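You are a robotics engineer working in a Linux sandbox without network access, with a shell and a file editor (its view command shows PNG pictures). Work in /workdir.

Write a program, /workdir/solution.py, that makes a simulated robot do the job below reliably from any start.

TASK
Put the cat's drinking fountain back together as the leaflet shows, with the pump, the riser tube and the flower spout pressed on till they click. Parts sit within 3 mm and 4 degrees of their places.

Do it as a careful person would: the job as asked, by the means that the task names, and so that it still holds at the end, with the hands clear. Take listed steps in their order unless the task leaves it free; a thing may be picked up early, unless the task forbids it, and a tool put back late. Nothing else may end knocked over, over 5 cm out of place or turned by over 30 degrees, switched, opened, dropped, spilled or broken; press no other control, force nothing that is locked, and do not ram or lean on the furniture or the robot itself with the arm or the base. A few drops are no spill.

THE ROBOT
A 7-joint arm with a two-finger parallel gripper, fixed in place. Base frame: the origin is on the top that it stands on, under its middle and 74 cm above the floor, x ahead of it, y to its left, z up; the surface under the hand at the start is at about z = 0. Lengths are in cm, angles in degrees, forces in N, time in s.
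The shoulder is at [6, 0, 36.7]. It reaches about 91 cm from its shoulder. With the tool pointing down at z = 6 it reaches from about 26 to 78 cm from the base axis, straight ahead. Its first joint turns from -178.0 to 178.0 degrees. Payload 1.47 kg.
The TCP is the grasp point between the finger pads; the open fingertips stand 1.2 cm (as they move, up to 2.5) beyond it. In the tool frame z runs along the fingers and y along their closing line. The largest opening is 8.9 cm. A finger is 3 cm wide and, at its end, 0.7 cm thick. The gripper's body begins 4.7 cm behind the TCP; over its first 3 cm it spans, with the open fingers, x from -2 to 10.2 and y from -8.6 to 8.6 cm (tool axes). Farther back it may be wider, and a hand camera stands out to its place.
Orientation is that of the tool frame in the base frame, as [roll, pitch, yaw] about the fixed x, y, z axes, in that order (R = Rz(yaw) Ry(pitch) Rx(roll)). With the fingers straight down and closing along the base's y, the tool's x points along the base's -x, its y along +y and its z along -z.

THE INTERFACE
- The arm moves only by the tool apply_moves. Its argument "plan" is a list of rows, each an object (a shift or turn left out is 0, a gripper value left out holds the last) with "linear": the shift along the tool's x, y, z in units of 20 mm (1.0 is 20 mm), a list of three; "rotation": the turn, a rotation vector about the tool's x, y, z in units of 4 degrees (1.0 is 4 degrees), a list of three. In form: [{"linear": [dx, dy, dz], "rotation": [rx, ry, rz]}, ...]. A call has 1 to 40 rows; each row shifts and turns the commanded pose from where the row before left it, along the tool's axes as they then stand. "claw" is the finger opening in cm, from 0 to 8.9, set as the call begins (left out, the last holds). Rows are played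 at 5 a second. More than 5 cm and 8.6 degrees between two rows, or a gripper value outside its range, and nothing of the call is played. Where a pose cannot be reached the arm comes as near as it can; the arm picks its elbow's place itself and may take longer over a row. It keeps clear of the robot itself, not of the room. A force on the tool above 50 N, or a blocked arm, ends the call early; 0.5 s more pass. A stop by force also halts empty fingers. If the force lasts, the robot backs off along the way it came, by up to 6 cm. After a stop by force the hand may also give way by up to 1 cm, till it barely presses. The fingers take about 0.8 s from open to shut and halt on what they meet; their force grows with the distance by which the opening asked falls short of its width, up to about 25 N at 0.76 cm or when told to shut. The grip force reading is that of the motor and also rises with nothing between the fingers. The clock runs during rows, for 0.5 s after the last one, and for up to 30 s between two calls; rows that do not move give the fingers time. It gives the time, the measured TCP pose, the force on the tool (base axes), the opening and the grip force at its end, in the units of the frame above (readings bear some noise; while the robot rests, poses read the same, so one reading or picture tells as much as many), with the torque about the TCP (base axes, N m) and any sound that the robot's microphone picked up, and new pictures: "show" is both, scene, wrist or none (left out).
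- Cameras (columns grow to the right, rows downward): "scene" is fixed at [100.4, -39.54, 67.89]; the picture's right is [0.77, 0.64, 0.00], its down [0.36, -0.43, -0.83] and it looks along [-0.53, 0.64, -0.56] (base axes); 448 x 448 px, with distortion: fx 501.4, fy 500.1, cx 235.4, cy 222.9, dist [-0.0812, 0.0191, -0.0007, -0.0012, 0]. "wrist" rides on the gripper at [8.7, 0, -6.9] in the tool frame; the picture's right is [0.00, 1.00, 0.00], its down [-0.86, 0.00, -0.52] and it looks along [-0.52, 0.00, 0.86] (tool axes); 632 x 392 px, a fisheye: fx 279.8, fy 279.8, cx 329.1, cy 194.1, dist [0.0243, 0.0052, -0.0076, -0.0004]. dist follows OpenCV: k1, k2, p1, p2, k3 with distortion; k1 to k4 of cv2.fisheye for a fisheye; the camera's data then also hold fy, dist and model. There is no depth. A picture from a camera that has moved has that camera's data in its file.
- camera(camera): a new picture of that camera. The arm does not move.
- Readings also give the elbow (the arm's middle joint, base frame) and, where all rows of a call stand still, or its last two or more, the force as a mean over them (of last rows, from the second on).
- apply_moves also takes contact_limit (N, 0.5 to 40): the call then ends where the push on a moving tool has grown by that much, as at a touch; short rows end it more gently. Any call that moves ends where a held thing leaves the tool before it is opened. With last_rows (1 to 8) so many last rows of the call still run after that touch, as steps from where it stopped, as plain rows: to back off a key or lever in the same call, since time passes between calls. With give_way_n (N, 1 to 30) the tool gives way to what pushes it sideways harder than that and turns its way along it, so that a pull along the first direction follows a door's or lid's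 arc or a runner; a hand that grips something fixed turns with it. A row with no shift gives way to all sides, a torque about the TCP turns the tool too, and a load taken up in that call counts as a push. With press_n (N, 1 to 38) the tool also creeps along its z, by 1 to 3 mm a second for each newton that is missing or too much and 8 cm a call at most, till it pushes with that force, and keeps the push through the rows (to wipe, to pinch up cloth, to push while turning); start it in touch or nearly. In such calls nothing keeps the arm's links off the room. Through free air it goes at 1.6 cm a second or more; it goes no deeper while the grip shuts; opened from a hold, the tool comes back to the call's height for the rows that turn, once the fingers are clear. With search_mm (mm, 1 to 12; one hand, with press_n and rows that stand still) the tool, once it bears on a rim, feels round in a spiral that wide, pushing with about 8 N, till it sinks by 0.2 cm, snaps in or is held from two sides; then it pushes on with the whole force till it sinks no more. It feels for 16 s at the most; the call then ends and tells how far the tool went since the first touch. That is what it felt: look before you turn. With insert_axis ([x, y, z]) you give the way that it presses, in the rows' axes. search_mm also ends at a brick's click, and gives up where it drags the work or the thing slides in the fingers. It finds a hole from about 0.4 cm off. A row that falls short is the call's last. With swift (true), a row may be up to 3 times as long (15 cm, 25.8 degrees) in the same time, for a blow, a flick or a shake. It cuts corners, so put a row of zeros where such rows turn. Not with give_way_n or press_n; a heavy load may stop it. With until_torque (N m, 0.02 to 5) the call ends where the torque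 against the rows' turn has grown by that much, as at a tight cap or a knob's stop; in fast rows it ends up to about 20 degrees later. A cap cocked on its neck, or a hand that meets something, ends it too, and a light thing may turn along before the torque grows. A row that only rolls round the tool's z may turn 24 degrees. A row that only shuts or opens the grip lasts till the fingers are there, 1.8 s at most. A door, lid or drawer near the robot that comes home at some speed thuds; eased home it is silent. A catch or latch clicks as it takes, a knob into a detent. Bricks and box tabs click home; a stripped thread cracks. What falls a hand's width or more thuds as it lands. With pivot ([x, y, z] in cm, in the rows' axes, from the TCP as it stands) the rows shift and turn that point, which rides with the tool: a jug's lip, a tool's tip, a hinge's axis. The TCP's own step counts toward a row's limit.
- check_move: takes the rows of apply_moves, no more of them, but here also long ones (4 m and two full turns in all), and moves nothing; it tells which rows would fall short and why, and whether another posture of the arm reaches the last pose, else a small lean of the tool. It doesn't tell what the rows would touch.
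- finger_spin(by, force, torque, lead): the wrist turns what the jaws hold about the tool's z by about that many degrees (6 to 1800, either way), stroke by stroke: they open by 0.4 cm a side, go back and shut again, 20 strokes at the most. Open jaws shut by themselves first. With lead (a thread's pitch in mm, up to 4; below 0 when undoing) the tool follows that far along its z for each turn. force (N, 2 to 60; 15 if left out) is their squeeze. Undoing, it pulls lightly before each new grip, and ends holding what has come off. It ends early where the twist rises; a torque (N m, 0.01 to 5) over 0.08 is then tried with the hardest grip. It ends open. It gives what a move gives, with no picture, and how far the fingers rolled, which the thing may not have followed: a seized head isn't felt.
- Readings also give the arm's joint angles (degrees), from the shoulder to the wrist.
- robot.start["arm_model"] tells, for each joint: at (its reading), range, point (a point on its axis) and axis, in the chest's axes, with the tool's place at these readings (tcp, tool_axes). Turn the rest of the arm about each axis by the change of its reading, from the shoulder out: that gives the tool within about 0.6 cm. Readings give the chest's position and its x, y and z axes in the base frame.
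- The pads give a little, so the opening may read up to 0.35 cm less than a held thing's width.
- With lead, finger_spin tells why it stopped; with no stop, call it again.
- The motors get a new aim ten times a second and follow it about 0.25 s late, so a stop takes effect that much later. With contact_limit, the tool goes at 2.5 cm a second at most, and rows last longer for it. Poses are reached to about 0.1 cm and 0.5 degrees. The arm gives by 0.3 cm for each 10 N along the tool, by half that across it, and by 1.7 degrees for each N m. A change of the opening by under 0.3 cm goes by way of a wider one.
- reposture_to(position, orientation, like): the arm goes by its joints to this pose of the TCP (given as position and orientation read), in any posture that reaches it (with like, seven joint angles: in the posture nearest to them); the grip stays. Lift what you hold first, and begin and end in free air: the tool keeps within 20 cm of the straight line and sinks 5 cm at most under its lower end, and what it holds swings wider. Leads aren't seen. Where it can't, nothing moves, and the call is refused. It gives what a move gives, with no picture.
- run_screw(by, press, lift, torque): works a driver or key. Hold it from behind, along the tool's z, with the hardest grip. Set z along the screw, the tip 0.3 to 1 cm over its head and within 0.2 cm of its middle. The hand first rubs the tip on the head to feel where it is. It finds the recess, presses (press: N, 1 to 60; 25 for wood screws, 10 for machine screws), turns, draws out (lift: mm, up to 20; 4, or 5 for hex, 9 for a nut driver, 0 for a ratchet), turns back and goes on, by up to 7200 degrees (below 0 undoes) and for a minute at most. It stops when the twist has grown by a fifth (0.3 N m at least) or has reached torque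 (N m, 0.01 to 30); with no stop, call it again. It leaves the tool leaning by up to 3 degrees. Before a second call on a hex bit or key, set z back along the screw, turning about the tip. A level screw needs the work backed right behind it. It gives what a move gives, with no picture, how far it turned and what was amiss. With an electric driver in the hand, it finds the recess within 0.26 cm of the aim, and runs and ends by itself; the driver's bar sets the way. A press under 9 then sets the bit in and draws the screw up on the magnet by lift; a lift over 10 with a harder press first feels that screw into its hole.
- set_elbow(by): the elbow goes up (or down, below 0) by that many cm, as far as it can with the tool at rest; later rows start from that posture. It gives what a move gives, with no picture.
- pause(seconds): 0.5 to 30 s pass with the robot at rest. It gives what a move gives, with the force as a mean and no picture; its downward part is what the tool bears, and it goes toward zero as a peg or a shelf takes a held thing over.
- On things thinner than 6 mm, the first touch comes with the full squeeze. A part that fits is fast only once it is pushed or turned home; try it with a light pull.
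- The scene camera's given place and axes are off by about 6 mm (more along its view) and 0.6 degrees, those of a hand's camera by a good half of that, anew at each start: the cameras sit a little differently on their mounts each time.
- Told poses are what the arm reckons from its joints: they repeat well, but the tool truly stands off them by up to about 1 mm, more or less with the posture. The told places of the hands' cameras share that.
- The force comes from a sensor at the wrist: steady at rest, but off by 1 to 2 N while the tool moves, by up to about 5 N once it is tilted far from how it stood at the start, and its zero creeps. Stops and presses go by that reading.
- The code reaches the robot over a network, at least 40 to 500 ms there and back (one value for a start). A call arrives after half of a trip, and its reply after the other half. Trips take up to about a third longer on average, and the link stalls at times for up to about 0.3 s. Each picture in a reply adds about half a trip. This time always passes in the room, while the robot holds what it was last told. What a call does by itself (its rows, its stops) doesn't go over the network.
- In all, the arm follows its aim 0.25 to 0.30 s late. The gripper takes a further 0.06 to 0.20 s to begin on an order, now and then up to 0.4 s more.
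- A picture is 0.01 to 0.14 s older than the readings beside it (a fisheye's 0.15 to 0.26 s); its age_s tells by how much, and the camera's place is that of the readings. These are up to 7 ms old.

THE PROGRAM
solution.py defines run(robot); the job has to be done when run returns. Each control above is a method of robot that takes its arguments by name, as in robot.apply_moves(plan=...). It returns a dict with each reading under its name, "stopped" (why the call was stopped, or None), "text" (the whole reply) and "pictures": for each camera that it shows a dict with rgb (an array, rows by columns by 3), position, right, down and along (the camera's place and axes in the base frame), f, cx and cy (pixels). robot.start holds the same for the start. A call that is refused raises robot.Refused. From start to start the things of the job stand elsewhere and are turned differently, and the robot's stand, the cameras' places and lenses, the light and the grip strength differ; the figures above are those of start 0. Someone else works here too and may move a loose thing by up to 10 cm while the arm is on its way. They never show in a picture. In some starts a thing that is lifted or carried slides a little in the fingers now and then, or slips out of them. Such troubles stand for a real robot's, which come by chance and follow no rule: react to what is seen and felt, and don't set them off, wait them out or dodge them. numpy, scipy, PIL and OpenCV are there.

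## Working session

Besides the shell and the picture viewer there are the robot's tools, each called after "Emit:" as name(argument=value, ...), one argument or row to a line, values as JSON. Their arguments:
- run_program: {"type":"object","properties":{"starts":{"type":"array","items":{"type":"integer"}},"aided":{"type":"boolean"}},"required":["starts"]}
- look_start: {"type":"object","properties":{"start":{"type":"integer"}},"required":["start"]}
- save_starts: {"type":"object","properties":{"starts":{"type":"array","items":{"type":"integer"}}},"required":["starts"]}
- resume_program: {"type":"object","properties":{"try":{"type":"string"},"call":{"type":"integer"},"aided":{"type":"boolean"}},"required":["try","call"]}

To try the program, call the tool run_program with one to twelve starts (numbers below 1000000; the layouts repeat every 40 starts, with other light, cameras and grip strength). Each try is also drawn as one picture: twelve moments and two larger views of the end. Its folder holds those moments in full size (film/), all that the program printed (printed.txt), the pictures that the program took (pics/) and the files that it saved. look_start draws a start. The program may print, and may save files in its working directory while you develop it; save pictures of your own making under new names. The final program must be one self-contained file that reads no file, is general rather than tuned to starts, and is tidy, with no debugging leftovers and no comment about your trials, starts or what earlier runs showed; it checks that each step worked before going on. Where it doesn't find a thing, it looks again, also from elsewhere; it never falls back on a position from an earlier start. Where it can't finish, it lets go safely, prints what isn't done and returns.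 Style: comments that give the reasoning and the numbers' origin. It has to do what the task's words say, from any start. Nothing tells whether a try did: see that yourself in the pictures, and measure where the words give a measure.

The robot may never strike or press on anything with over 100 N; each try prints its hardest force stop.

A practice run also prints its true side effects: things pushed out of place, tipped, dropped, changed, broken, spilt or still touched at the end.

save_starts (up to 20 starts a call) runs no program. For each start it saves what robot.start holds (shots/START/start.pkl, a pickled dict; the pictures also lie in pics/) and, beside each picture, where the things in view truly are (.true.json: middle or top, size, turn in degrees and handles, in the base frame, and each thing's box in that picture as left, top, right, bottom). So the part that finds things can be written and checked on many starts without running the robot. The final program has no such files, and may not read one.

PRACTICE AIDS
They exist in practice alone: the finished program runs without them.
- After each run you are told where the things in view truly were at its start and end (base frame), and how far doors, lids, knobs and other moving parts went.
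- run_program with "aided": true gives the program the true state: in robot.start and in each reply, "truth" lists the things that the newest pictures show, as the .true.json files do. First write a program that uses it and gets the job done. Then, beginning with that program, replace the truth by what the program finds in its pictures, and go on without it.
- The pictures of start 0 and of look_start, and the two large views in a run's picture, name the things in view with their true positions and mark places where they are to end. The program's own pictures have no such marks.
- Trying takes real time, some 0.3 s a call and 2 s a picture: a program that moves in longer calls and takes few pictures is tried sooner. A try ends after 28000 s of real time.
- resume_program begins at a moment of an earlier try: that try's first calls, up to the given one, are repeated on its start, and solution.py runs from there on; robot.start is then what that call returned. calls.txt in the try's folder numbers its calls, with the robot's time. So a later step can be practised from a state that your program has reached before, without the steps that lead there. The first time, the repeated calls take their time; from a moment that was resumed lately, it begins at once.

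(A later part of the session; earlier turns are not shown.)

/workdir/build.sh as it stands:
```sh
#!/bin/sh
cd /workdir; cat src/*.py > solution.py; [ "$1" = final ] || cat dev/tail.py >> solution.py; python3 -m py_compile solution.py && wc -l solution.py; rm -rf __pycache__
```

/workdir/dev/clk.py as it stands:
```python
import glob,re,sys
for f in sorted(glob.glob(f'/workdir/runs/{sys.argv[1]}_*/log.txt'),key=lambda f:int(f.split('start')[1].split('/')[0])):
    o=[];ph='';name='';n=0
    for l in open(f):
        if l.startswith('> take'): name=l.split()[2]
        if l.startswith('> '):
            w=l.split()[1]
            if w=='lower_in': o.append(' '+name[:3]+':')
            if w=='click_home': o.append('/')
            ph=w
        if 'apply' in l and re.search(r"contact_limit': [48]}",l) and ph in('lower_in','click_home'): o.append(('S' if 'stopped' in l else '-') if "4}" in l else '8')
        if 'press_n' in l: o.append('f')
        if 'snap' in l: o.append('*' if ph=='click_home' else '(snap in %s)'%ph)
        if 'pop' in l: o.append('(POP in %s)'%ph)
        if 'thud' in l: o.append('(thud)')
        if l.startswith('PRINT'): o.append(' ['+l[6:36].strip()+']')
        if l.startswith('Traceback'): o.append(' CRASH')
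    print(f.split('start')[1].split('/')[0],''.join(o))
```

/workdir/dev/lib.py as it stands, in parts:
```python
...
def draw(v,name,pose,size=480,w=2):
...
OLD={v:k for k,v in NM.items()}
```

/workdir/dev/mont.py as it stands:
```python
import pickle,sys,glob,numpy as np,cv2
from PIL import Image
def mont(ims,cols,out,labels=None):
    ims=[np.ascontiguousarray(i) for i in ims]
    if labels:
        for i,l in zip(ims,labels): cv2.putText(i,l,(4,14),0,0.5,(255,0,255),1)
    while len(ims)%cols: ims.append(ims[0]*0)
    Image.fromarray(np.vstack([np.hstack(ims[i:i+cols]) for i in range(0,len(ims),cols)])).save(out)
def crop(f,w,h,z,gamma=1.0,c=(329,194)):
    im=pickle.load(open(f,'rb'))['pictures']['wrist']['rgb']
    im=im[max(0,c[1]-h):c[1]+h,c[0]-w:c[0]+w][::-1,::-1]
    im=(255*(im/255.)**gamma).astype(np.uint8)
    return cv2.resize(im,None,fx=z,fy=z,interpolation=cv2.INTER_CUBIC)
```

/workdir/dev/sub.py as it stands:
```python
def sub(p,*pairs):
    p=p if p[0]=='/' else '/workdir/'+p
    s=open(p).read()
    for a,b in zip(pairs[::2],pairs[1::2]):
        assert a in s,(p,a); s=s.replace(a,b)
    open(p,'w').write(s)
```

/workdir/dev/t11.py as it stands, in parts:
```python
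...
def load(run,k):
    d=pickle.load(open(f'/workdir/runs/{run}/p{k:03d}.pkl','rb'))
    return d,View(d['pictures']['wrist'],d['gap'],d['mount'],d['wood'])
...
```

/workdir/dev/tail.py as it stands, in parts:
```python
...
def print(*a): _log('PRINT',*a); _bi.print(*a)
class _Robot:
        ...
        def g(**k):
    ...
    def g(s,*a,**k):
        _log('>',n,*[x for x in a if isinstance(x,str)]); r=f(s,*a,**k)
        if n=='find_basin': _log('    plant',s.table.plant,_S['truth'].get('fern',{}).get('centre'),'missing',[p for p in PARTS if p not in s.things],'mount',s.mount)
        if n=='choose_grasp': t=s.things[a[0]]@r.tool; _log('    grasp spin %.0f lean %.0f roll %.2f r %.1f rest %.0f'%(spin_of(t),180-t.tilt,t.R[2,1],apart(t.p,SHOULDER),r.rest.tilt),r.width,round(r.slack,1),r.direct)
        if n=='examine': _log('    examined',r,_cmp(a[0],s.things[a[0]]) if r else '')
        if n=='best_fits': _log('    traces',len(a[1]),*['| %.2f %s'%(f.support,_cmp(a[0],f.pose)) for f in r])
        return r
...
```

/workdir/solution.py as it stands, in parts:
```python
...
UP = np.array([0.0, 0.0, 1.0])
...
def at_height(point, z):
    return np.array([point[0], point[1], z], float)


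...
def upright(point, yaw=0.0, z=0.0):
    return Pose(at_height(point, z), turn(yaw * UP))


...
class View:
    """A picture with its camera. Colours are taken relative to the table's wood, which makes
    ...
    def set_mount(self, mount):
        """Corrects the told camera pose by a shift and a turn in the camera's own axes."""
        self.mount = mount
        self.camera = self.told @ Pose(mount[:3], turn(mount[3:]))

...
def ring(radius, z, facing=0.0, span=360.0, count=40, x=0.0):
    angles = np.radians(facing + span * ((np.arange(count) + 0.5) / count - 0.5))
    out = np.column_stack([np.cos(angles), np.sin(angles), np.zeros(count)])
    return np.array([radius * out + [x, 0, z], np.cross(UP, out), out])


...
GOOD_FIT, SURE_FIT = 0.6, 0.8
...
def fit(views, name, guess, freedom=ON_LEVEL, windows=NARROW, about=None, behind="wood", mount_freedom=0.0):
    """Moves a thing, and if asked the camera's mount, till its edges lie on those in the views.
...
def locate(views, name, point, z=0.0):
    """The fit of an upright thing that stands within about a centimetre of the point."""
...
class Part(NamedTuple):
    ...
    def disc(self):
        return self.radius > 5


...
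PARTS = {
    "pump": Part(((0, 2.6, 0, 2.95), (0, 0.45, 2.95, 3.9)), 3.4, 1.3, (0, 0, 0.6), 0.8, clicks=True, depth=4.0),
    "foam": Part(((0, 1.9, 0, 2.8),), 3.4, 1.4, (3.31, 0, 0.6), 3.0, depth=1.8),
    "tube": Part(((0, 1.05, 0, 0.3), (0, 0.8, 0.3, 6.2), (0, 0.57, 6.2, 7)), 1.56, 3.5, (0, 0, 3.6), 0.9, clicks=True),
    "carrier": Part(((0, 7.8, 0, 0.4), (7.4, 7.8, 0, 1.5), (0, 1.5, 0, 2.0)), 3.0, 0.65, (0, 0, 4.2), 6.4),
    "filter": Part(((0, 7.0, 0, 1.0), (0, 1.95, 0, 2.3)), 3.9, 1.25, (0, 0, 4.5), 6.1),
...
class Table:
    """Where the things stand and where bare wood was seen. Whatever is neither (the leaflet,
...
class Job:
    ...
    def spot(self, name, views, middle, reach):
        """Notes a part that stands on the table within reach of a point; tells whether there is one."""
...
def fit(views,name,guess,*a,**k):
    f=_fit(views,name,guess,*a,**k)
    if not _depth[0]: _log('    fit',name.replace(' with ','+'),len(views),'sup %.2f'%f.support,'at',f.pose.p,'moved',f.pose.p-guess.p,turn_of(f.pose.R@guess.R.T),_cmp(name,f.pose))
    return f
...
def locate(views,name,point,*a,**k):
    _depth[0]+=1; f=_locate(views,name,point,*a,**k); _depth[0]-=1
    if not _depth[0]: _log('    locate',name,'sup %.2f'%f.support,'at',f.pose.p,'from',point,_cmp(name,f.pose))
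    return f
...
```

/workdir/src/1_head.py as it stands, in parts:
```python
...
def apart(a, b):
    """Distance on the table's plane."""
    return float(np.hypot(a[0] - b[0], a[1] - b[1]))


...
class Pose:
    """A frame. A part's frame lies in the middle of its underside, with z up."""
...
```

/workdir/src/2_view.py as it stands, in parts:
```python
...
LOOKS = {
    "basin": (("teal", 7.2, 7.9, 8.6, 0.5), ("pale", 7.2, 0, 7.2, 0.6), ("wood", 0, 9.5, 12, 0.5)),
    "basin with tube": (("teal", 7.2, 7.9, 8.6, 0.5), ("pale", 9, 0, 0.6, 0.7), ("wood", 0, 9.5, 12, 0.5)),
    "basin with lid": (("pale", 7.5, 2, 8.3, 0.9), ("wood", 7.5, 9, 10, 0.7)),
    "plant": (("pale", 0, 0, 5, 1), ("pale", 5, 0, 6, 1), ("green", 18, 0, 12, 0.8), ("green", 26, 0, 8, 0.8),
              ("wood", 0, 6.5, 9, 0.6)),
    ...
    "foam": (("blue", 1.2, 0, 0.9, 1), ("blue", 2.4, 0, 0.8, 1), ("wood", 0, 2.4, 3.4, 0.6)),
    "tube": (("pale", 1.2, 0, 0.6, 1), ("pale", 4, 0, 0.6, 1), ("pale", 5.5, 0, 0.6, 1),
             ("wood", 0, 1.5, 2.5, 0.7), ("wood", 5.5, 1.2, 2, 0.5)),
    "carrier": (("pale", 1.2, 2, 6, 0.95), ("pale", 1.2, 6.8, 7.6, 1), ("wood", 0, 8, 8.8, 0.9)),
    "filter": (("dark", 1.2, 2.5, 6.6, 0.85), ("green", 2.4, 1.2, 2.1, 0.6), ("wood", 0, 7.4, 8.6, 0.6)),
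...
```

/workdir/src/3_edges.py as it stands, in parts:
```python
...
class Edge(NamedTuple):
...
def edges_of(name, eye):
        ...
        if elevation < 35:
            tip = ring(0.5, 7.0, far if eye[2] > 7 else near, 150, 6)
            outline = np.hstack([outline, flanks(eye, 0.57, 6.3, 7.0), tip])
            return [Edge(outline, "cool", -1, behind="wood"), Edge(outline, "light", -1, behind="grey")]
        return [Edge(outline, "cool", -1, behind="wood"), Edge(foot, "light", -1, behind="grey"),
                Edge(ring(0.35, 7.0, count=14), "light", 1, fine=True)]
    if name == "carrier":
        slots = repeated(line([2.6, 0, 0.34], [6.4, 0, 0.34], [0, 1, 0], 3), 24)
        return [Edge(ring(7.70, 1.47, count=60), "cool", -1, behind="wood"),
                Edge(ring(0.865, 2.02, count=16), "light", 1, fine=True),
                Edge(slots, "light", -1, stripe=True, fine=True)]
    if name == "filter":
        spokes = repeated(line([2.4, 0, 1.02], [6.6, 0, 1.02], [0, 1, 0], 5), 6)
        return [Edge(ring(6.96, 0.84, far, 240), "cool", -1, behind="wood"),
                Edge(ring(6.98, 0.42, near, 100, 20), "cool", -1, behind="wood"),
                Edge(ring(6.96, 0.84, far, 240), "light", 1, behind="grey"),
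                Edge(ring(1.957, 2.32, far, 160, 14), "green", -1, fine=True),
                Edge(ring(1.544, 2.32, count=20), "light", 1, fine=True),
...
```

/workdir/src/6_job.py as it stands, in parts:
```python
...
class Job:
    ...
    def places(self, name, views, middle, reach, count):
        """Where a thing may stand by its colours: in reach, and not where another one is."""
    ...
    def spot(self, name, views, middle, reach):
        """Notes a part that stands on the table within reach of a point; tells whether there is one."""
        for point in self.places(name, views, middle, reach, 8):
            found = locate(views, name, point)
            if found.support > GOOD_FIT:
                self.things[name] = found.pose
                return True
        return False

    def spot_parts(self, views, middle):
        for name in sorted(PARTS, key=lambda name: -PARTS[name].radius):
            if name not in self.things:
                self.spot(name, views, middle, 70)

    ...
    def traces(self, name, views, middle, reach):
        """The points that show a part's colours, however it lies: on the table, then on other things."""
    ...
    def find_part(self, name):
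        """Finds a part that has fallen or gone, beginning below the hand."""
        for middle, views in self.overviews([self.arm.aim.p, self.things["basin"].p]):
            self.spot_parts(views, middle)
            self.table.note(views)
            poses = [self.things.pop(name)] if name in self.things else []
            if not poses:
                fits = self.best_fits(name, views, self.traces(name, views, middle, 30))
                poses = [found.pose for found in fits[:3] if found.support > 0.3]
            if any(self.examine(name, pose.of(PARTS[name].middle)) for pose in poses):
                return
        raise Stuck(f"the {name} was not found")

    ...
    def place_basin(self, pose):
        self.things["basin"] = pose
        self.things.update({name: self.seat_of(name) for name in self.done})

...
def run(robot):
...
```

```bash
cd /workdir; python3 - <<'E'
import glob,re,numpy as np,collections
T=collections.defaultdict(list);F=collections.defaultdict(list)
for f in sorted(glob.glob('/workdir/runs/*/log.txt')):
    if f.split('/')[-2]<'010': continue
    ctx=''
    for l in open(f):
        if l.startswith('> ') and 'spot' not in l and 'unwind' not in l: ctx=l.split()[1]
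        m=re.search(r'locate (\w+) sup ([\d.]+) .* err \[(.*?)\] .* tilt [\d.]+/(\d+)',l)
        if m and m.group(1)!='basin' and ctx in('find_basin','find_part'):
            e=np.linalg.norm(np.array(m.group(3).split(),float)[:2])
            if int(m.group(4))>3 and e<4: continue
            (T if e<1.2 else F if e>3 else collections.defaultdict(list))[m.group(1)].append(float(m.group(2)))
for n in T: print(n,len(T[n]),'true low',sorted(T[n])[:10],len(F[n]),'false high',sorted(F[n])[::-1][:8])
E
```

```text
lid 33 true low [0.73, 0.85, 0.9, 0.91, 0.93, 0.94, 0.94, 0.95, 0.95, 0.96] 0 false high []
carrier 36 true low [0.37, 0.5, 0.51, 0.51, 0.68, 0.68, 0.7, 0.7, 0.71, 0.73] 26 false high [0.18, 0.17, 0.17, 0.13, 0.12, 0.12, 0.11, 0.1]
filter 36 true low [0.62, 0.75, 0.75, 0.77, 0.77, 0.86, 0.92, 0.92, 0.93, 0.93] 0 false high []
pump 37 true low [0.8, 0.83, 0.84, 0.85, 0.86, 0.86, 0.86, 0.87, 0.87, 0.87] 47 false high [0.57, 0.53, 0.52, 0.51, 0.49, 0.49, 0.46, 0.45]
flower 34 true low [0.67, 0.69, 0.73, 0.73, 0.74, 0.75, 0.77, 0.77, 0.84, 0.84] 0 false high []
foam 37 true low [0.72, 0.77, 0.79, 0.82, 0.86, 0.88, 0.9, 0.9, 0.91, 0.91] 0 false high []
tube 42 true low [0.73, 0.73, 0.75, 0.75, 0.76, 0.76, 0.77, 0.77, 0.77, 0.77] 45 false high [0.46, 0.37, 0.36, 0.35, 0.35, 0.35, 0.34, 0.33]
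```

```bash
cd /workdir; python3 - <<'E'
import sys; sys.path.insert(0,'dev')
from sub import sub
sub('src/6_job.py',
'''            found = locate(views, name, point)
            if found.support > GOOD_FIT:
''','''            found = locate(views, name, point)
            # Far views can disagree by 0.5 cm. That costs support, but nothing else looks like a disc.
            if found.support > (0.4 if PARTS[name].disc else GOOD_FIT):
''',
'self.traces(name, views, middle, 30))','self.traces(name, views, middle, 40))')
E
./build.sh; cat > dev/t13.py <<'E'
import sys,json,glob
exec(open('/workdir/solution.py').read().split('# ======== DEV TAIL')[0])
np.set_printoptions(precision=2,suppress=True,linewidth=200)
def pic(f):
    d=json.load(open(f[:-3]+'json')); d['rgb']=cv2.imread(f)[...,::-1].copy(); return d
def one(run):
    F=sorted(glob.glob(f'{run}/pics/*wrist.png'))
    first=View(pic(F[1]),8.9); high=[View(pic(f),8.9,wood=first.wood) for f in F[1:5]]; low=[View(pic(f),8.9,wood=first.wood) for f in F[5:9]]
    j=Job.__new__(Job); j.table=Table(); j.things=j.table.things; j.done=[]
    mid=at_height(np.mean([v.camera.p for v in high],0),0)
    p=j.places('basin',high,mid,50,3)[0]; centred=(3,3,0,0,0,0)
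    found=fit(high,'basin',upright(p),centred,(20,14,10,7,5,5),mount_freedom=.4); s0=found.support
    found=fit(high+low,'basin',found.pose,centred,(10,7,5,5),mount_freedom=.4)
    found=fit(high+low,'basin',locate(low,'basin',found.pose.p).pose,windows=(3,2,2,2),mount_freedom=.4)
    j.place_basin(found.pose); j.spot_parts(high,mid)
    return run.split('/')[-1]+' %.2f %.2f '%(s0,found.support)+' '.join(n[:3]+(' %.2f'%fit(high,n,j.things[n]).support if n in j.things else ' ----') for n in PARTS)
from multiprocessing import Pool
with Pool(2) as P: print('\n'.join(P.map(one,sorted(glob.glob('/workdir/runs/'+sys.argv[1])))))
E
OMP_NUM_THREADS=1 python3 dev/t13.py '04[023]*'
```

```text
1653 solution.py
040_start40 0.99 0.99 pum 0.98 foa 0.97 tub 0.98 car 0.92 fil 0.99 lid 1.00 flo 1.00
040_start41 1.00 0.99 pum 0.95 foa 0.99 tub 0.97 car 0.81 fil 0.98 lid 0.99 flo 0.88
040_start42 1.00 1.00 pum 1.00 foa 0.96 tub 0.94 car 0.86 fil 0.97 lid 1.00 flo 0.97
040_start43 1.00 0.99 pum 0.95 foa 1.00 tub 0.91 car 0.80 fil 0.98 lid 0.97 flo 1.00
040_start44 1.00 0.98 pum 0.99 foa 0.95 tub 0.98 car 0.85 fil 0.97 lid 1.00 flo 0.98
040_start45 1.00 1.00 pum 0.93 foa 1.00 tub 0.98 car 0.46 fil 0.99 lid 1.00 flo 0.93
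040_start46 0.98 0.97 pum 0.88 foa 1.00 tub 0.90 car 0.77 fil 0.96 lid 0.99 flo 0.83
040_start47 1.00 1.00 pum 0.93 foa 0.98 tub 1.00 car 0.42 fil 0.99 lid 1.00 flo 1.00
040_start48 1.00 1.00 pum 0.96 foa 1.00 tub 0.92 car 0.89 fil 1.00 lid 0.98 flo 1.00
040_start49 1.00 1.00 pum 0.96 foa 1.00 tub 0.85 car 0.82 fil 0.99 lid 1.00 flo 0.94
040_start50 0.95 0.96 pum 0.91 foa 0.87 tub 0.88 car 0.77 fil 0.93 lid 0.91 flo 0.76
040_start51 0.98 0.98 pum 0.94 foa 1.00 tub 0.87 car 0.83 fil 0.98 lid 1.00 flo 1.00
042_start56 1.00 0.98 pum 0.90 foa 0.97 tub 0.92 car 0.87 fil 0.99 lid 1.00 flo 1.00
042_start57 1.00 1.00 pum 0.95 foa 1.00 tub 0.95 car 0.92 fil 0.96 lid 0.97 flo 0.98
042_start58 1.00 1.00 pum 0.98 foa 0.84 tub 0.97 car 0.90 fil 0.99 lid 1.00 flo 1.00
042_start59 0.11 0.08 pum ---- foa ---- tub ---- car ---- fil 0.46 lid ---- flo ----
042_start60 1.00 1.00 pum 0.93 foa 1.00 tub 0.97 car 0.81 fil 0.98 lid 1.00 flo 1.00
042_start61 0.99 0.98 pum 0.93 foa 1.00 tub 0.90 car 0.84 fil 1.00 lid 0.97 flo 1.00
042_start62 1.00 1.00 pum 0.91 foa 1.00 tub 0.97 car 0.78 fil 0.99 lid 0.99 flo 0.94
042_start63 1.00 0.99 pum 0.95 foa 0.99 tub 0.97 car 0.76 fil 0.97 lid 0.98 flo 1.00
042_start64 0.89 0.94 pum 0.91 foa 0.98 tub 0.73 car 0.75 fil 0.93 lid 0.95 flo 0.84
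042_start65 1.00 0.99 pum ---- foa 1.00 tub 0.89 car 0.83 fil 0.99 lid 0.99 flo 0.94
042_start66 1.00 0.99 pum 0.91 foa 0.96 tub 0.82 car 0.83 fil 0.95 lid 1.00 flo 0.98
042_start67 0.92 0.94 pum 0.88 foa 0.86 tub 0.95 car 0.73 fil 0.96 lid 0.93 flo 0.82
043_start68 1.00 1.00 pum 0.91 foa 0.97 tub 0.86 car 0.92 fil 0.99 lid 0.99 flo 0.96
043_start69 0.97 0.96 pum 0.94 foa 1.00 tub 0.98 car 0.74 fil 0.77 lid 0.93 flo 0.86
043_start70 1.00 1.00 pum 0.89 foa 1.00 tub 1.00 car 0.84 fil 0.96 lid 0.99 flo 0.92
043_start71 1.00 0.99 pum 0.86 foa 0.85 tub ---- car 0.89 fil 0.95 lid 1.00 flo 0.92
043_start72 0.95 0.74 pum 0.80 foa 0.72 tub 0.70 car 0.49 fil 0.61 lid 0.71 flo 0.68
043_start73 1.00 1.00 pum 0.98 foa 1.00 tub 0.98 car 0.83 fil 0.88 lid 0.98 flo 1.00
043_start74 1.00 0.99 pum 0.90 foa 0.93 tub 0.95 car 0.87 fil 0.95 lid 0.99 flo 0.96
043_start75 1.00 0.99 pum 0.91 foa 0.92 tub 0.79 car 0.77 fil 0.96 lid 0.99 flo 0.94
043_start76 1.00 0.99 pum 0.93 foa 1.00 tub 0.98 car 0.82 fil 0.97 lid 0.99 flo 0.95
043_start77 0.99 0.99 pum 0.95 foa 0.94 tub 0.98 car 0.85 fil 0.96 lid 0.97 flo 1.00
```

```bash
cd /workdir; grep -h "locate carrier" runs/040_start4[57]/log.txt | head -20 | cut -c1-120; grep -n "def draw" -A12 dev/lib.py; grep -n "def mont" -A8 dev/lib.py; cat > dev/t14.py <<'E'
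exec(open('/workdir/dev/lib.py').read())
import json
def pic(f):
    d=json.load(open(f[:-3]+'json')); d['rgb']=cv2.imread(f)[...,::-1].copy(); return d
ims=[]
for run,n,p in eval(sys.argv[1]):
    F=sorted(glob.glob(f'/workdir/runs/{run}/pics/*wrist.png'))
    first=View(pic(F[1]),8.9); high=[View(pic(f),8.9,wood=first.wood) for f in F[1:5]]; low=[View(pic(f),8.9,wood=first.wood) for f in F[5:9]]
    j=Job.__new__(Job); j.table=Table(); j.things=j.table.things; j.done=[]
    mid=at_height(np.mean([v.camera.p for v in high],0),0)
    q=j.places('basin',high,mid,50,3)[0]; centred=(3,3,0,0,0,0)
    found=fit(high,'basin',upright(q),centred,(20,14,10,7,5,5),mount_freedom=.4)
    found=fit(high+low,'basin',found.pose,centred,(10,7,5,5),mount_freedom=.4)
    found=fit(high+low,'basin',locate(low,'basin',found.pose.p).pose,windows=(3,2,2,2),mount_freedom=.4)
    j.place_basin(found.pose); j.spot_parts(high,mid); j.things.pop(n,None)
    c=j.places(n,high,mid,70,8); f=locate(high,n,at_height(p,0))
    print(run,n,'from truth %.2f'%f.support,f.pose.p,[(tuple(x[:2].round(1).tolist()),round(locate(high,n,x).support,2)) for x in c])
    ims+=[draw(v,n,f.pose,260) for v in high]
mont(ims,4,'/tmp/m.png',['']*len(ims))
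E
OMP_NUM_THREADS=1 python3 dev/t14.py "[('040_start45','carrier',(78.2,-17)),('040_start47','carrier',(67.9,-40.4)),('043_start71','tube',(29.9,-12.7)),('042_start65','pump',(57.2,1))]"
```

```text
    locate carrier sup 0.47 at [ 77.75 -16.7    0.  ] from [ 78.32 -16.97   0.  ] 
    locate carrier sup 0.09 at [ 12.12 -71.92   0.  ] from [ 13.61 -73.19   0.  ] 
    locate carrier sup 0.11 at [-11.91 -72.06   0.  ] from [-12.55 -73.27   0.  ] 
    locate carrier sup 0.09 at [ -5.31 -71.94   0.  ] from [ -5.47 -73.49   0.  ] 
    locate carrier sup 0.09 at [  1.26 -72.15   0.  ] from [  0.89 -73.57   0.  ] 
    locate carrier sup 0.11 at [  9.23 -72.16   0.  ] from [  9.77 -73.27   0.  ] 
    locate carrier sup 0.12 at [  4.12 -72.23   0.  ] from [  4.95 -73.42   0.  ] 
    locate carrier sup 0.11 at [ 17.5 -71.5   0. ] from [ 17.33 -73.43   0.  ] 
    locate carrier sup 0.41 at [ 66.86 -39.59   0.  ] from [ 67.65 -40.     0.  ] 
    locate carrier sup 0.08 at [-11.18 -82.44   0.  ] from [-11.28 -83.26   0.  ] 
    locate carrier sup 0.11 at [-14.96 -81.82   0.  ] from [-15.22 -83.17   0.  ] 
    locate carrier sup 0.11 at [ -7.4  -82.38   0.  ] from [ -7.38 -83.43   0.  ] 
    locate carrier sup 0.15 at [ 31.43 -60.63   0.  ] from [ 30.53 -60.88   0.  ] 
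    locate carrier sup 0.08 at [ -3.73 -82.7    0.  ] from [ -3.5  -83.56   0.  ] 
    locate carrier sup 0.10 at [  7.51 -83.11   0.  ] from [  8.25 -84.     0.  ] 
    locate carrier sup 0.10 at [-18.68 -82.26   0.  ] from [-18.89 -83.38   0.  ] 
15:def draw(v,name,pose,size=480,w=2):
16-    z=4; im=cv2.resize(v.rgb,None,fx=z,fy=z,interpolation=cv2.INTER_CUBIC); U=[]
17-    for e in edges_of(name,pose.inverse().of(v.camera.p)):
18-        P,sl,off,st=measure(v,pose,e,w); u=v.project(P); U.append(u)
19-        for a,o,s in zip(u,off,st): cv2.circle(im,tuple(int(b) for b in (a+.5)*z),2,(0,255,0) if abs(o)<1 and s>2 else (255,0,0),-1)
20-    U=np.vstack(U)
21-    if not len(U): U=np.array([[0,0],[632,392.]])
22-    c=(U.min(0)+U.max(0))/2*z; h=int((U.max(0)-U.min(0)).max()*z/2+40)
23-    return cv2.resize(cv2.getRectSubPix(im,(2*h,2*h),(float(c[0]),float(c[1]))),(size,size),interpolation=cv2.INTER_AREA)
24-def tpose(t): return upright(t['centre'],t['yaw'],t['foot_top_z'][0])
25-OLD={v:k for k,v in NM.items()}
040_start45 carrier from truth 0.47 [ 77.75 -16.7    0.  ] [((78.3, -16.9), 0.47), ((13.6, -73.2), 0.09), ((-12.5, -73.2), 0.12), ((-5.5, -73.5), 0.1), ((0.9, -73.6), 0.09), ((9.7, -73.2), 0.11), ((4.9, -73.5), 0.12), ((17.3, -73.4), 0.11)]
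040_start47 carrier from truth 0.42 [ 66.86 -39.6    0.  ] [((67.6, -40.0), 0.42), ((-11.3, -83.2), 0.08), ((-7.5, -83.5), 0.11), ((-15.3, -83.3), 0.11), ((30.6, -60.8), 0.16), ((-3.0, -83.6), 0.09), ((9.4, -84.0), 0.07), ((-18.8, -83.4), 0.1)]
043_start71 tube from truth 0.94 [ 29.94 -12.7    0.  ] [((59.1, -56.3), 0.28), ((21.3, -51.4), 0.28), ((68.9, -25.4), 0.32), ((28.4, -40.2), 0.19), ((70.2, -36.1), 0.29), ((28.1, -34.4), 0.21), ((35.3, -39.1), 0.16), ((-6.9, -12.6), 0.22)]
042_start65 pump from truth 0.93 [57.09  0.92  0.  ] [((-15.6, -29.9), 0.42), ((-15.8, -33.9), 0.46), ((-15.5, -25.9), 0.41), ((-15.7, -44.8), 0.33), ((-15.6, -37.9), 0.42), ((-15.3, -21.9), 0.41), ((-15.6, -48.3), 0.46), ((-15.1, -17.5), 0.35)]
```

View /tmp/m.png

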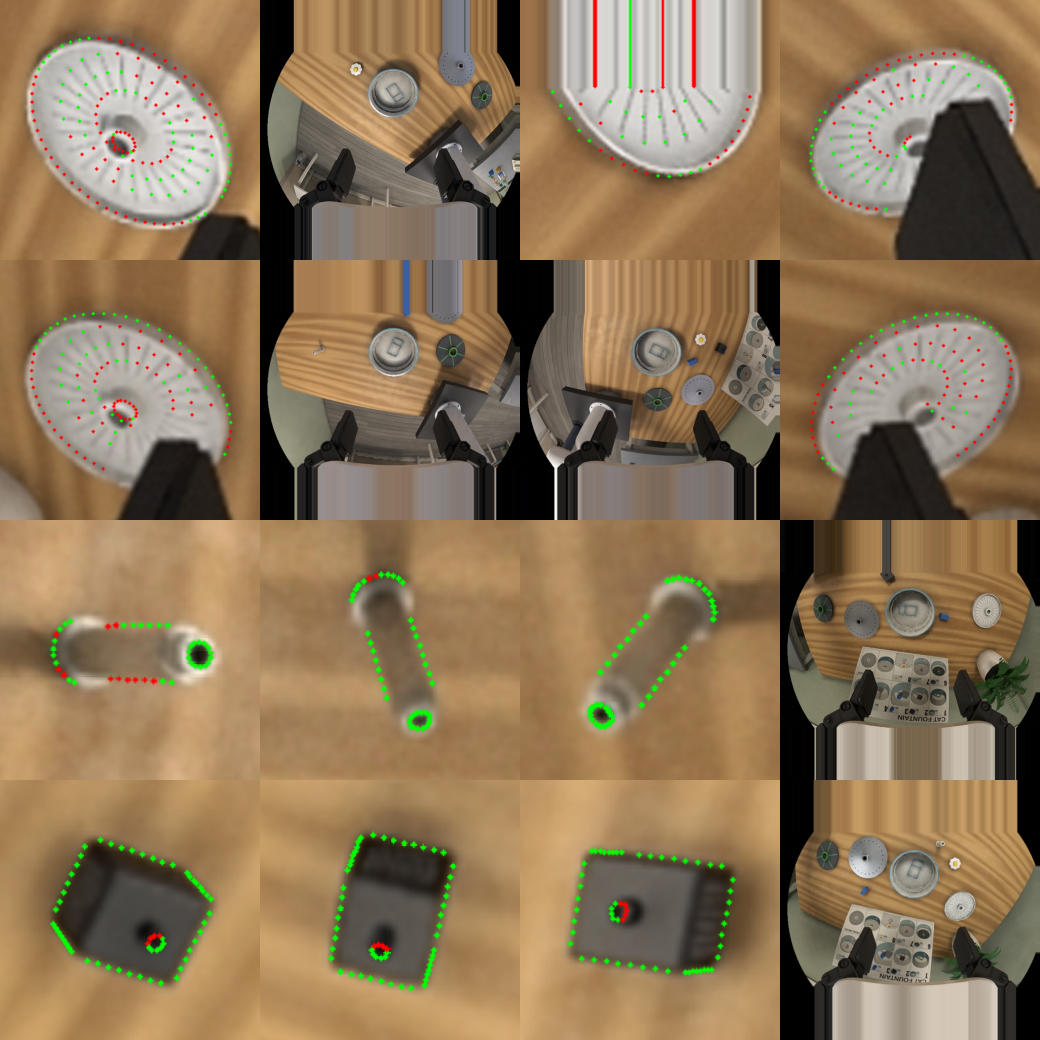

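```bash
cd /workdir; cat > dev/ovlib.py <<'E'
import sys,json,glob,pickle,os
exec(open('/workdir/solution.py').read().split('# ======== DEV TAIL')[0])
np.set_printoptions(precision=2,suppress=True,linewidth=200)
from multiprocessing import Pool
def pic(f):
    d=json.load(open(f[:-3]+'json')); d['rgb']=cv2.imread(f)[...,::-1].copy(); return d
def setup(run):
    F=sorted(glob.glob(f'{run}/pics/*wrist.png'))[1:9]; P=[pic(f) for f in F]
    first=View(P[0],8.9); V=[View(p,8.9,wood=first.wood) for p in P]
    nh=next(i for i,v in enumerate(V) if v.told.p[2]<40); high=V[:nh]; low=[v for v in V[nh:nh+4] if abs(v.told.p[2]-22)<.4]
    j=Job.__new__(Job); j.table=Table(); j.things=j.table.things; j.done=[]
    mid=at_height(np.mean([v.camera.p for v in high],0),0); centred=(3,3,0,0,0,0)
    for p in j.places('basin',high,mid,50,3):
        for v in high: v.set_mount(np.zeros(6))
        found=fit(high,'basin',upright(p),centred,(20,14,10,7,5,5),mount_freedom=.4)
        if found.support>.6: break
    else: return None
    found=fit(high+low,'basin',found.pose,centred,(10,7,5,5),mount_freedom=.4)
    found=fit(high+low,'basin',locate(low,'basin',found.pose.p).pose,windows=(3,2,2,2),mount_freedom=.4)
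    j.place_basin(found.pose)
    return j,high,mid
def runs(pat): return sorted(sum((glob.glob('/workdir/runs/'+p) for p in pat.split()),[]))
E
cat > dev/t15.py <<'E'
exec(open('/workdir/dev/ovlib.py').read())
# offsets of the near wall's lower edge for several radii
def one(run):
    s=setup(run)
    if not s: return []
    j,high,mid=s; j.spot('lid',high,mid,70)
    p=j.places('carrier',high,mid,70,1)[0]; out=[]
    global edges_of
    e0=edges_of
    for r,z in ((7.7,1.47),(7.7,0),(7.6,0),(7.5,0),(7.4,0),(7.3,0),(7.7,.3)):
        def e(name,eye):
            E=e0(name,eye); c=ring(7.7,1.47,count=60); k=c[2]@eye>7.7+(7.7-r)*eye[2]/1.5; c[0,k]=c[2,k]*r+z*UP
            return [E[0]._replace(curve=c)]+E[1:]
        edges_of=e; out.append(locate(high,'carrier',p).support); edges_of=e0
    return out
with Pool(2) as P: R=np.array([r for r in P.map(one,runs('040* 043*')) if r])
print(R.mean(0),R.min(0))
E
OMP_NUM_THREADS=1 python3 dev/t15.py
```

```text
[0.78 0.92 0.93 0.92 0.87 0.81 0.93] [0.42 0.62 0.66 0.64 0.62 0.55 0.63]
```

```bash
cd /workdir; cat > dev/t16.py <<'E'
exec(open('/workdir/dev/ovlib.py').read())
import re
def one(run):
    out=[];k=0
    global edges_of
    e0=edges_of
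    for l in open(run+'/log.txt'):
        m=re.search(r'pic (\d+)',l)
        if m: k=int(m.group(1))
        if re.search(r'fit carrier 1 .* 0\.\s*\] moved',l):
            d=pickle.load(open(f'{run}/p{k:03d}.pkl','rb'))
            if 'carrier' not in d['things']: continue
            v=View(d['pictures']['wrist'],d['gap'],d['mount'],d['wood']); g=Pose(*d['things']['carrier']); row=[v.camera.p[2]]
            for r,z in ((7.7,1.47),(7.7,0),(7.6,0),(7.7,.3),(7.7,.6)):
                def e(name,eye):
                    E=e0(name,eye); c=ring(7.7,1.47,count=60); k=c[2]@eye>7.7+(7.7-r)*eye[2]/1.5; c[0,k]=c[2,k]*r+z*UP
                    return [E[0]._replace(curve=c)]+E[1:]
                edges_of=e; row.append(fit([v],'carrier',g,windows=(7,4,3,2)).support); edges_of=e0
            out.append(row)
    return out
with Pool(2) as P: R=np.array(sum(P.map(one,runs('042*')),[]))
for lo,hi in((0,12),(12,16),(16,30)): r=R[(R[:,0]>lo)&(R[:,0]<=hi)]; print(len(r),np.median(r,0).round(3).tolist())
E
OMP_NUM_THREADS=1 python3 dev/t16.py
```

```text
17 [10.261, 0.966, 0.951, 0.959, 0.95, 0.956]
21 [13.393, 0.999, 0.991, 0.999, 0.999, 1.0]
21 [19.325, 1.0, 1.0, 0.993, 1.0, 1.0]
```

```bash
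cd /workdir; python3 - <<'E'
import sys; sys.path.insert(0,'dev')
from sub import sub
sub('src/3_edges.py',
'''        return [Edge(ring(7.70, 1.47, count=60), "cool", -1, behind="wood"),
''','''        rim = ring(7.70, 1.47, count=60)
        wall = rim[2] @ eye > 7.7 + eye[2] / 15   # where its wall shows, the wall's foot is the outline
        rim[0, wall] = 7.6 * rim[2, wall]
        return [Edge(rim, "cool", -1, behind="wood"),
''')
E
./build.sh; cat > dev/t17.py <<'E'
exec(open('/workdir/dev/ovlib.py').read())
ALT=eval(sys.argv[2]) if len(sys.argv)>2 else {}
def one(run):
    f=f'/tmp/ov_{os.path.basename(run)}.pkl'
    try: s=setup(run)
    except Exception: return None
    if not s: return None
    j,high,mid=s; o={}
    for n in sorted(PARTS,key=lambda n:-PARTS[n].radius):
        c=j.places(n,high,mid,70,24); o[n]=[99]
        for k,p in enumerate(c):
            F=locate(high,n,p)
            if F.support>.62: o[n]=[k]; j.things[n]=F.pose; break
        if n in j.things and n in ALT:
            keep=LOOKS[n]
            for look in ALT[n]:
                LOOKS[n]=look; c=j.places(n,high,mid,70,24); o[n].append(next((k for k,p in enumerate(c) if apart(p,j.things[n].p)<1.2),99))
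            LOOKS[n]=keep
    return os.path.basename(run),o
with Pool(2) as P: R=[r for r in P.map(one,runs(sys.argv[1])) if r]
print(len(R))
for n in PARTS: print(n,[(r.replace('_start','/'),*o[n]) for r,o in R if max(o[n])>1])
E
time OMP_NUM_THREADS=1 python3 dev/t17.py '04[0-3]* 02[0-9]* 03[0-9]*' "dict(pump=[LOOKS['pump']+(('wood',0,4,5.5,.7),),LOOKS['pump'][:2]+(('wood',0,3,4,.9),('wood',0,4,5.5,.8))],tube=[(('pale',0.3,0.7,1.1,.6),('pale',6.5,0,.6,.7),('wood',0,1.5,2.5,.9),('wood',5.5,1.2,2,.9)),(('pale',1.2,0,.6,.5),('pale',4,0,.6,.5),('pale',5.5,0,.6,.5),('wood',0,1.5,2.5,.9),('wood',5.5,1.2,2,.9))])"
```

```text
1656 solution.py
66
pump [('026/1', 6, 5, 5), ('037/25', 5, 1, 1), ('042/65', 8, 9, 8)]
foam []
tube [('026/12', 0, 0, 99), ('043/71', 19, 0, 0)]
carrier []
filter [('043/72', 99)]
lid []
flower []
numpy/_core/fromnumeric.py:3860: RuntimeWarning: Mean of empty slice.
  return _methods._mean(a, axis=axis, dtype=dtype,
numpy/_core/_methods.py:144: RuntimeWarning: invalid value encountered in scalar divide
  ret = ret.dtype.type(ret / rcount)

real	3m58.004s
user	6m50.040s
sys	0m2.935s
```

```bash
cd /workdir; cat > dev/t18.py <<'E'
exec(open('/workdir/dev/ovlib.py').read())
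import re
NEW=(('pale',0.3,0.7,1.1,.6),('pale',6.5,0,.6,.7),('wood',0,1.5,2.5,.9),('wood',5.5,1.2,2,.9)); OLD=LOOKS['tube']
def one(run):
    out=[];k=0
    for l in open(run+'/log.txt'):
        m=re.search(r'pic (\d+)',l)
        if m: k=int(m.group(1))
        if re.search(r'fit tube 1 sup (0\.[89]|1).* 0\.\s*\] moved',l):
            d=pickle.load(open(f'{run}/p{k:03d}.pkl','rb'))
            if 'tube' not in d['things']: continue
            v=View(d['pictures']['wrist'],d['gap'],d['mount'],d['wood']); g=Pose(*d['things']['tube']); row=[]
            for look in (OLD,NEW):
                LOOKS['tube']=look
                j=Job.__new__(Job); j.table=Table(); j.things=j.table.things
                ok=j.spot('tube',[v],g.p+[3,3,0],14); row.append(ok and apart(j.things['tube'].p,g.p)<.4)
            out.append([v.camera.p[2]]+row)
    return out
with Pool(2) as P: R=np.array(sum(P.map(one,runs('042* 037*')),[]))
for lo,hi in((0,14),(14,20),(20,30)): r=R[(R[:,0]>lo)&(R[:,0]<=hi)]; print(len(r),r.mean(0).round(2).tolist())
E
OMP_NUM_THREADS=1 python3 dev/t18.py
```

```text
14 [13.09, 1.0, 1.0]
16 [18.13, 1.0, 1.0]
16 [22.15, 1.0, 1.0]
```

```bash
cd /workdir; python3 - <<'E'
import sys; sys.path.insert(0,'dev')
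from sub import sub
sub('src/2_view.py',
'''    "tube": (("pale", 1.2, 0, 0.6, 1), ("pale", 4, 0, 0.6, 1), ("pale", 5.5, 0, 0.6, 1),
             ("wood", 0, 1.5, 2.5, 0.7), ("wood", 5.5, 1.2, 2, 0.5)),
''','''    "tube": (("pale", 0.3, 0.7, 1.1, 0.6), ("pale", 6.5, 0, 0.6, 0.7), ("wood", 0, 1.5, 2.5, 0.9),
             ("wood", 5.5, 1.2, 2, 0.9)),
''')
sub('src/6_job.py','self.places(name, views, middle, reach, 8)','self.places(name, views, middle, reach, 12)')
E
./build.sh
```

```text
1656 solution.py
```

Emit:
run_program(
  starts=[78,79,80,81,82,83,84,85,86,87,88,89],
)

```text
start 78: the program ran to its end; ended at 362 s after 233 calls; force stops 0; side effects: none; picture: runs/045_start78/film.png
truly, at the start (base frame, cm): fountain basin middle [55.0, 19.5, 3.6], turned -6.0 degrees; foam block middle [41.5, 49.8, 1.4], turned 137.0 degrees; filter carrier middle [21.0, 38.3, 1.0], turned -5.0 degrees; carbon filter middle [84.9, 16.4, 1.2], turned 23.0 degrees; steel drinking lid middle [63.7, 41.3, 1.4], turned 5.0 degrees; cordless pump middle [30.3, 19.6, 2.0], turned 25.0 degrees; riser tube middle [39.7, 27.6, 3.5], turned 19.0 degrees; flower spout middle [41.8, 34.6, 1.4], turned 165.0 degrees
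truly, at the end (base frame, cm): fountain basin middle [55.0, 19.5, 3.6], turned -6.0 degrees; steel drinking lid middle [55.1, 19.5, 8.1], turned -6.0 degrees; flower spout middle [55.0, 19.5, 11.2], turned 131.0 degrees
the arm finds no way

start 79: the program ran to its end; ended at 478 s after 307 calls; force stops 0; side effects: none; picture: runs/045_start79/film.png
truly, at the start (base frame, cm): fountain basin middle [40.4, -9.8, 3.6], turned 109.0 degrees; foam block middle [0.1, -40.2, 1.4], turned -142.0 degrees; filter carrier middle [62.5, -38.0, 1.0], turned 149.0 degrees; carbon filter middle [-3.4, -19.1, 1.2], turned 178.0 degrees; steel drinking lid middle [16.5, -31.9, 1.4], turned -166.0 degrees; cordless pump middle [36.1, -37.8, 2.0], turned -178.0 degrees; riser tube middle [30.3, -42.4, 3.5], turned 34.0 degrees; flower spout middle [46.5, -41.8, 1.4], turned -100.0 degrees; leaflet middle [39.5, -60.9, 13.3], turned 180.0 degrees
truly, at the end (base frame, cm): fountain basin middle [40.4, -9.8, 3.6], turned 109.0 degrees; steel drinking lid middle [40.5, -9.8, 8.1], turned -102.0 degrees; flower spout middle [40.4, -9.8, 11.2], turned -114.0 degrees
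the part slipped out of the fingers

start 80: the program ran to its end; ended at 431 s after 263 calls; force stops 0; side effects: none; picture: runs/045_start80/film.png
truly, at the start (base frame, cm): fountain basin middle [38.8, 33.3, 3.6], turned -101.0 degrees; foam block middle [36.6, 19.1, 1.4], turned 85.0 degrees; filter carrier middle [10.0, 39.6, 1.0], turned 0.0 degrees; carbon filter middle [78.1, 28.2, 1.2], turned 9.0 degrees; steel drinking lid middle [60.3, 40.7, 1.4], turned 0.0 degrees; cordless pump middle [38.6, 50.0, 2.0], turned -158.0 degrees; riser tube middle [46.7, 13.9, 3.5], turned 8.0 degrees; flower spout middle [28.6, 16.5, 1.4], turned 37.0 degrees; leaflet middle [36.0, 64.5, 13.3], turned -1.0 degrees
truly, at the end (base frame, cm): fountain basin middle [38.8, 33.3, 3.6], turned -101.0 degrees; steel drinking lid middle [38.8, 33.4, 8.1], turned 19.0 degrees; flower spout middle [38.8, 33.3, 11.2], turned 81.0 degrees; leaflet middle [36.0, 64.5, 13.3], turned -1.0 degrees

start 81: the program ran to its end; ended at 358 s after 219 calls; force stops 0; side effects: none; picture: runs/045_start81/film.png
truly, at the start (base frame, cm): fountain basin middle [33.9, -41.7, 3.6], turned -27.0 degrees; foam block middle [29.5, -24.0, 1.4], turned -33.0 degrees; filter carrier middle [64.1, -33.8, 1.0], turned -149.0 degrees; carbon filter middle [-8.5, -29.5, 1.2], turned -177.0 degrees; steel drinking lid middle [10.6, -39.4, 1.4], turned -172.0 degrees; cordless pump middle [28.5, -17.9, 2.0], turned 112.0 degrees; riser tube middle [35.8, -18.6, 3.5], turned -156.0 degrees; flower spout middle [45.5, -20.1, 1.4], turned 48.0 degrees
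truly, at the end (base frame, cm): fountain basin middle [33.9, -41.7, 3.6], turned -27.0 degrees; steel drinking lid middle [33.9, -41.8, 8.1], turned -146.0 degrees; flower spout middle [33.9, -41.7, 11.2], turned 20.0 degrees; leaflet middle [35.4, -65.2, 13.3], turned -178.0 degrees
the pump was moved

start 82: the program ran to its end; ended at 409 s after 247 calls; force stops 0; side effects: none; picture: runs/045_start82/film.png
truly, at the start (base frame, cm): fountain basin middle [45.7, 5.9, 3.6], turned 33.0 degrees; foam block middle [61.0, 0.7, 1.4], turned 71.0 degrees; filter carrier middle [67.4, 18.8, 1.0], turned -140.0 degrees; carbon filter middle [14.9, -26.6, 1.2], turned -105.0 degrees; steel drinking lid middle [32.7, -15.3, 1.4], turned -135.0 degrees; cordless pump middle [67.3, -2.5, 2.0], turned 144.0 degrees; riser tube middle [51.0, -16.7, 3.5], turned -151.0 degrees; flower spout middle [52.7, 24.5, 1.4], turned 162.0 degrees
truly, at the end (base frame, cm): fountain basin middle [45.7, 5.9, 3.6], turned 33.0 degrees; steel drinking lid middle [45.8, 5.9, 8.1], turned -102.0 degrees; flower spout middle [45.7, 5.9, 11.2], turned 123.0 degrees; leaflet middle [70.1, -20.5, 13.3], turned -136.0 degrees

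start 83: the program ran to its end; ended at 470 s after 258 calls; force stops 0; side effects: none; picture: runs/045_start83/film.png
truly, at the start (base frame, cm): fountain basin middle [41.7, 12.2, 3.6], turned 53.0 degrees; foam block middle [19.4, -8.5, 1.4], turned 47.0 degrees; filter carrier middle [73.3, 17.8, 1.0], turned -158.0 degrees; carbon filter middle [21.7, -33.2, 1.2], turned -156.0 degrees; steel drinking lid middle [38.1, -18.2, 1.4], turned -135.0 degrees; cordless pump middle [50.5, -4.4, 2.0], turned -144.0 degrees; riser tube middle [52.4, 23.0, 3.5], turned 49.0 degrees; flower spout middle [61.0, 3.6, 1.4], turned -46.0 degrees; leaflet middle [65.9, -22.8, 13.3], turned -129.0 degrees
truly, at the end (base frame, cm): fountain basin middle [41.7, 12.2, 3.6], turned 53.0 degrees; steel drinking lid middle [41.9, 12.2, 8.1], turned -126.0 degrees; flower spout middle [41.7, 12.2, 11.2], turned -37.0 degrees

start 84: the program ran to its end; ended at 479 s after 269 calls; force stops 0; side effects: none; picture: runs/045_start84/film.png
truly, at the start (base frame, cm): fountain basin middle [33.3, -1.7, 3.6], turned 82.0 degrees; foam block middle [38.9, -26.4, 1.4], turned -149.0 degrees; filter carrier middle [60.1, -23.7, 1.0], turned 165.0 degrees; carbon filter middle [-4.2, -28.7, 1.2], turned 148.0 degrees; steel drinking lid middle [23.7, -26.7, 1.4], turned 2.0 degrees; cordless pump middle [44.2, -23.7, 2.0], turned 84.0 degrees; riser tube middle [44.3, -29.7, 3.5], turned 136.0 degrees; flower spout middle [53.3, -3.4, 1.4], turned 66.0 degrees; leaflet middle [38.8, -50.2, 13.3], turned -176.0 degrees
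truly, at the end (base frame, cm): fountain basin middle [33.0, -1.6, 3.6], turned 83.0 degrees; steel drinking lid middle [33.0, -1.6, 8.1], turned 38.0 degrees; flower spout middle [33.0, -1.6, 11.2], turned 85.0 degrees
the part slipped out of the fingers

start 85: the program ran to its end; ended at 386 s after 251 calls; force stops 0; side effects: none; picture: runs/045_start85/film.png
truly, at the start (base frame, cm): fountain basin middle [40.3, -4.4, 3.6], turned 160.0 degrees; foam block middle [45.8, -28.1, 1.4], turned 169.0 degrees; filter carrier middle [78.2, -17.0, 1.0], turned 159.0 degrees; carbon filter middle [7.3, -30.5, 1.2], turned 171.0 degrees; steel drinking lid middle [27.1, -29.6, 1.4], turned -180.0 degrees; cordless pump middle [45.7, -37.6, 2.0], turned -13.0 degrees; riser tube middle [62.5, -25.6, 3.5], turned -2.0 degrees; flower spout middle [56.8, -3.3, 1.4], turned -14.0 degrees; leaflet middle [47.0, -53.8, 13.3], turned -173.0 degrees
truly, at the end (base frame, cm): fountain basin middle [40.4, -4.4, 3.6], turned 160.0 degrees; steel drinking lid middle [40.4, -4.4, 8.1], turned -125.0 degrees; flower spout middle [40.4, -4.4, 11.2], turned -18.0 degrees
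the part slipped out of the fingers

start 86: the program ran to its end; ended at 388 s after 254 calls; force stops 0; side effects: none; picture: runs/045_start86/film.png
truly, at the start (base frame, cm): fountain basin middle [44.5, -25.8, 3.6], turned -174.0 degrees; foam block middle [35.6, -10.3, 1.4], turned 154.0 degrees; filter carrier middle [75.5, -30.9, 1.0], turned -154.0 degrees; carbon filter middle [7.0, -23.7, 1.2], turned -175.0 degrees; steel drinking lid middle [24.5, -35.5, 1.4], turned -180.0 degrees; cordless pump middle [45.2, -12.7, 2.0], turned 11.0 degrees; riser tube middle [45.7, -40.8, 3.5], turned 162.0 degrees; flower spout middle [58.1, -15.4, 1.4], turned -96.0 degrees; leaflet middle [45.7, -57.7, 13.3], turned 175.0 degrees
truly, at the end (base frame, cm): fountain basin middle [44.5, -25.8, 3.6], turned -174.0 degrees; steel drinking lid middle [44.6, -25.8, 8.1], turned 155.0 degrees; flower spout middle [44.5, -25.8, 11.2], turned -131.0 degrees; leaflet middle [45.7, -57.7, 13.3], turned 175.0 degrees
the foam was moved

start 87: the program ran to its end; ended at 433 s after 241 calls; force stops 0; side effects: none; picture: runs/045_start87/film.png
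truly, at the start (base frame, cm): fountain basin middle [34.7, -18.4, 3.6], turned -104.0 degrees; foam block middle [33.8, -33.6, 1.4], turned 40.0 degrees; filter carrier middle [67.9, -40.4, 1.0], turned -169.0 degrees; carbon filter middle [11.3, -24.2, 1.2], turned -180.0 degrees; steel drinking lid middle [20.6, -42.4, 1.4], turned 180.0 degrees; cordless pump middle [43.0, -44.4, 2.0], turned -6.0 degrees; riser tube middle [65.9, -14.2, 3.5], turned -91.0 degrees; flower spout middle [43.4, -34.1, 1.4], turned 16.0 degrees
truly, at the end (base frame, cm): fountain basin middle [34.7, -18.4, 3.6], turned -104.0 degrees; steel drinking lid middle [34.8, -18.3, 8.1], turned -179.0 degrees; flower spout middle [34.7, -18.4, 11.2], turned 30.0 degrees
the pump was moved

start 88: the program ran to its end; ended at 523 s after 312 calls; force stops 0; side effects: none; picture: runs/045_start88/film.png
truly, at the start (base frame, cm): fountain basin middle [50.4, -10.8, 3.6], turned -11.0 degrees; foam block middle [46.7, -26.2, 1.4], turned -151.0 degrees; filter carrier middle [71.6, -12.6, 1.0], turned -180.0 degrees; carbon filter middle [23.3, 0.0, 1.2], turned -155.0 degrees; steel drinking lid middle [29.5, -20.5, 1.4], turned 180.0 degrees; cordless pump middle [76.0, 9.4, 2.0], turned -117.0 degrees; riser tube middle [52.5, -24.7, 3.5], turned -166.0 degrees; flower spout middle [64.2, 10.4, 1.4], turned 102.0 degrees
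truly, at the end (base frame, cm): fountain basin middle [50.4, -10.8, 3.6], turned -11.0 degrees; steel drinking lid middle [50.5, -10.8, 8.1], turned -176.0 degrees; flower spout middle [50.4, -10.8, 11.2], turned 79.0 degrees; leaflet middle [54.5, -42.0, 13.3], turned 179.0 degrees
the part slipped out of the fingers

start 89: the program ran to its end; ended at 399 s after 268 calls; force stops 0; side effects: none; picture: runs/045_start89/film.png
truly, at the start (base frame, cm): fountain basin middle [49.6, -24.2, 3.6], turned 178.0 degrees; foam block middle [65.5, -11.8, 1.4], turned -40.0 degrees; filter carrier middle [80.2, -27.5, 1.0], turned 153.0 degrees; carbon filter middle [21.0, -12.3, 1.2], turned -176.0 degrees; steel drinking lid middle [29.8, -31.2, 1.4], turned -178.0 degrees; cordless pump middle [62.7, -39.0, 2.0], turned 117.0 degrees; riser tube middle [44.4, -10.8, 3.5], turned 79.0 degrees; flower spout middle [64.6, -28.6, 1.4], turned 166.0 degrees
truly, at the end (base frame, cm): fountain basin middle [49.6, -24.2, 3.6], turned 178.0 degrees; steel drinking lid middle [49.7, -24.1, 8.1], turned -152.0 degrees; flower spout middle [49.6, -24.2, 11.2], turned 134.0 degrees; leaflet middle [55.4, -56.3, 13.3], turned 179.0 degrees
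```

```bash
cd /workdir; python3 dev/clk.py 045; grep -l "leant" runs/045*/log.txt; grep -h "missing \['" runs/045*/log.txt
```

```text
78  pum:-/S* foa:Sf tub:-/S* [the arm finds no way] car:-S fil:-S lid:S flo:-/S*
79  pum:-/S* foa:Sf tub:-/S* [the part slipped out of the fi] car:-S fil:-S lid:S flo:-/S*
80  pum:-/S* foa:Sf tub:-/S* car:-S fil:-S lid:S flo:-/S*
81  [the pump was moved] pum:-/S* foa:Sf tub:-/S* car:-S fil:-S lid:S flo:-/S*
82  pum:SSSS-/S* foa:S tub:-/S* car:-S fil:-S lid:S flo:-/S*
83  pum:S-/S* foa:S tub:-/S* car:-S fil:-S lid:S flo:-/S*
84  pum:-/S* foa:Sf tub:-/S* car:-S fil:-S [the part slipped out of the fi] lid:S flo:-/S*
85  pum:-/S* foa:Sf tub:-/S* [the part slipped out of the fi] car:-S fil:-S lid:S flo:-/S*
86  pum:-/S* [the foam was moved] foa:S tub:-/S* car:-S fil:-S lid:S flo:-/S*
87  [the pump was moved] pum:S-/S* foa:Sf tub:-/S* car:-S fil:-S lid:S flo:-/S*
88  [the part slipped out of the fi] pum:-/S* foa:S tub:-/S* car:-S fil:-S lid:S flo:SS-/S*
89  pum:-/S* foa:Sf tub:-/S* car:-S fil:SS lid:S flo:-/S*
```

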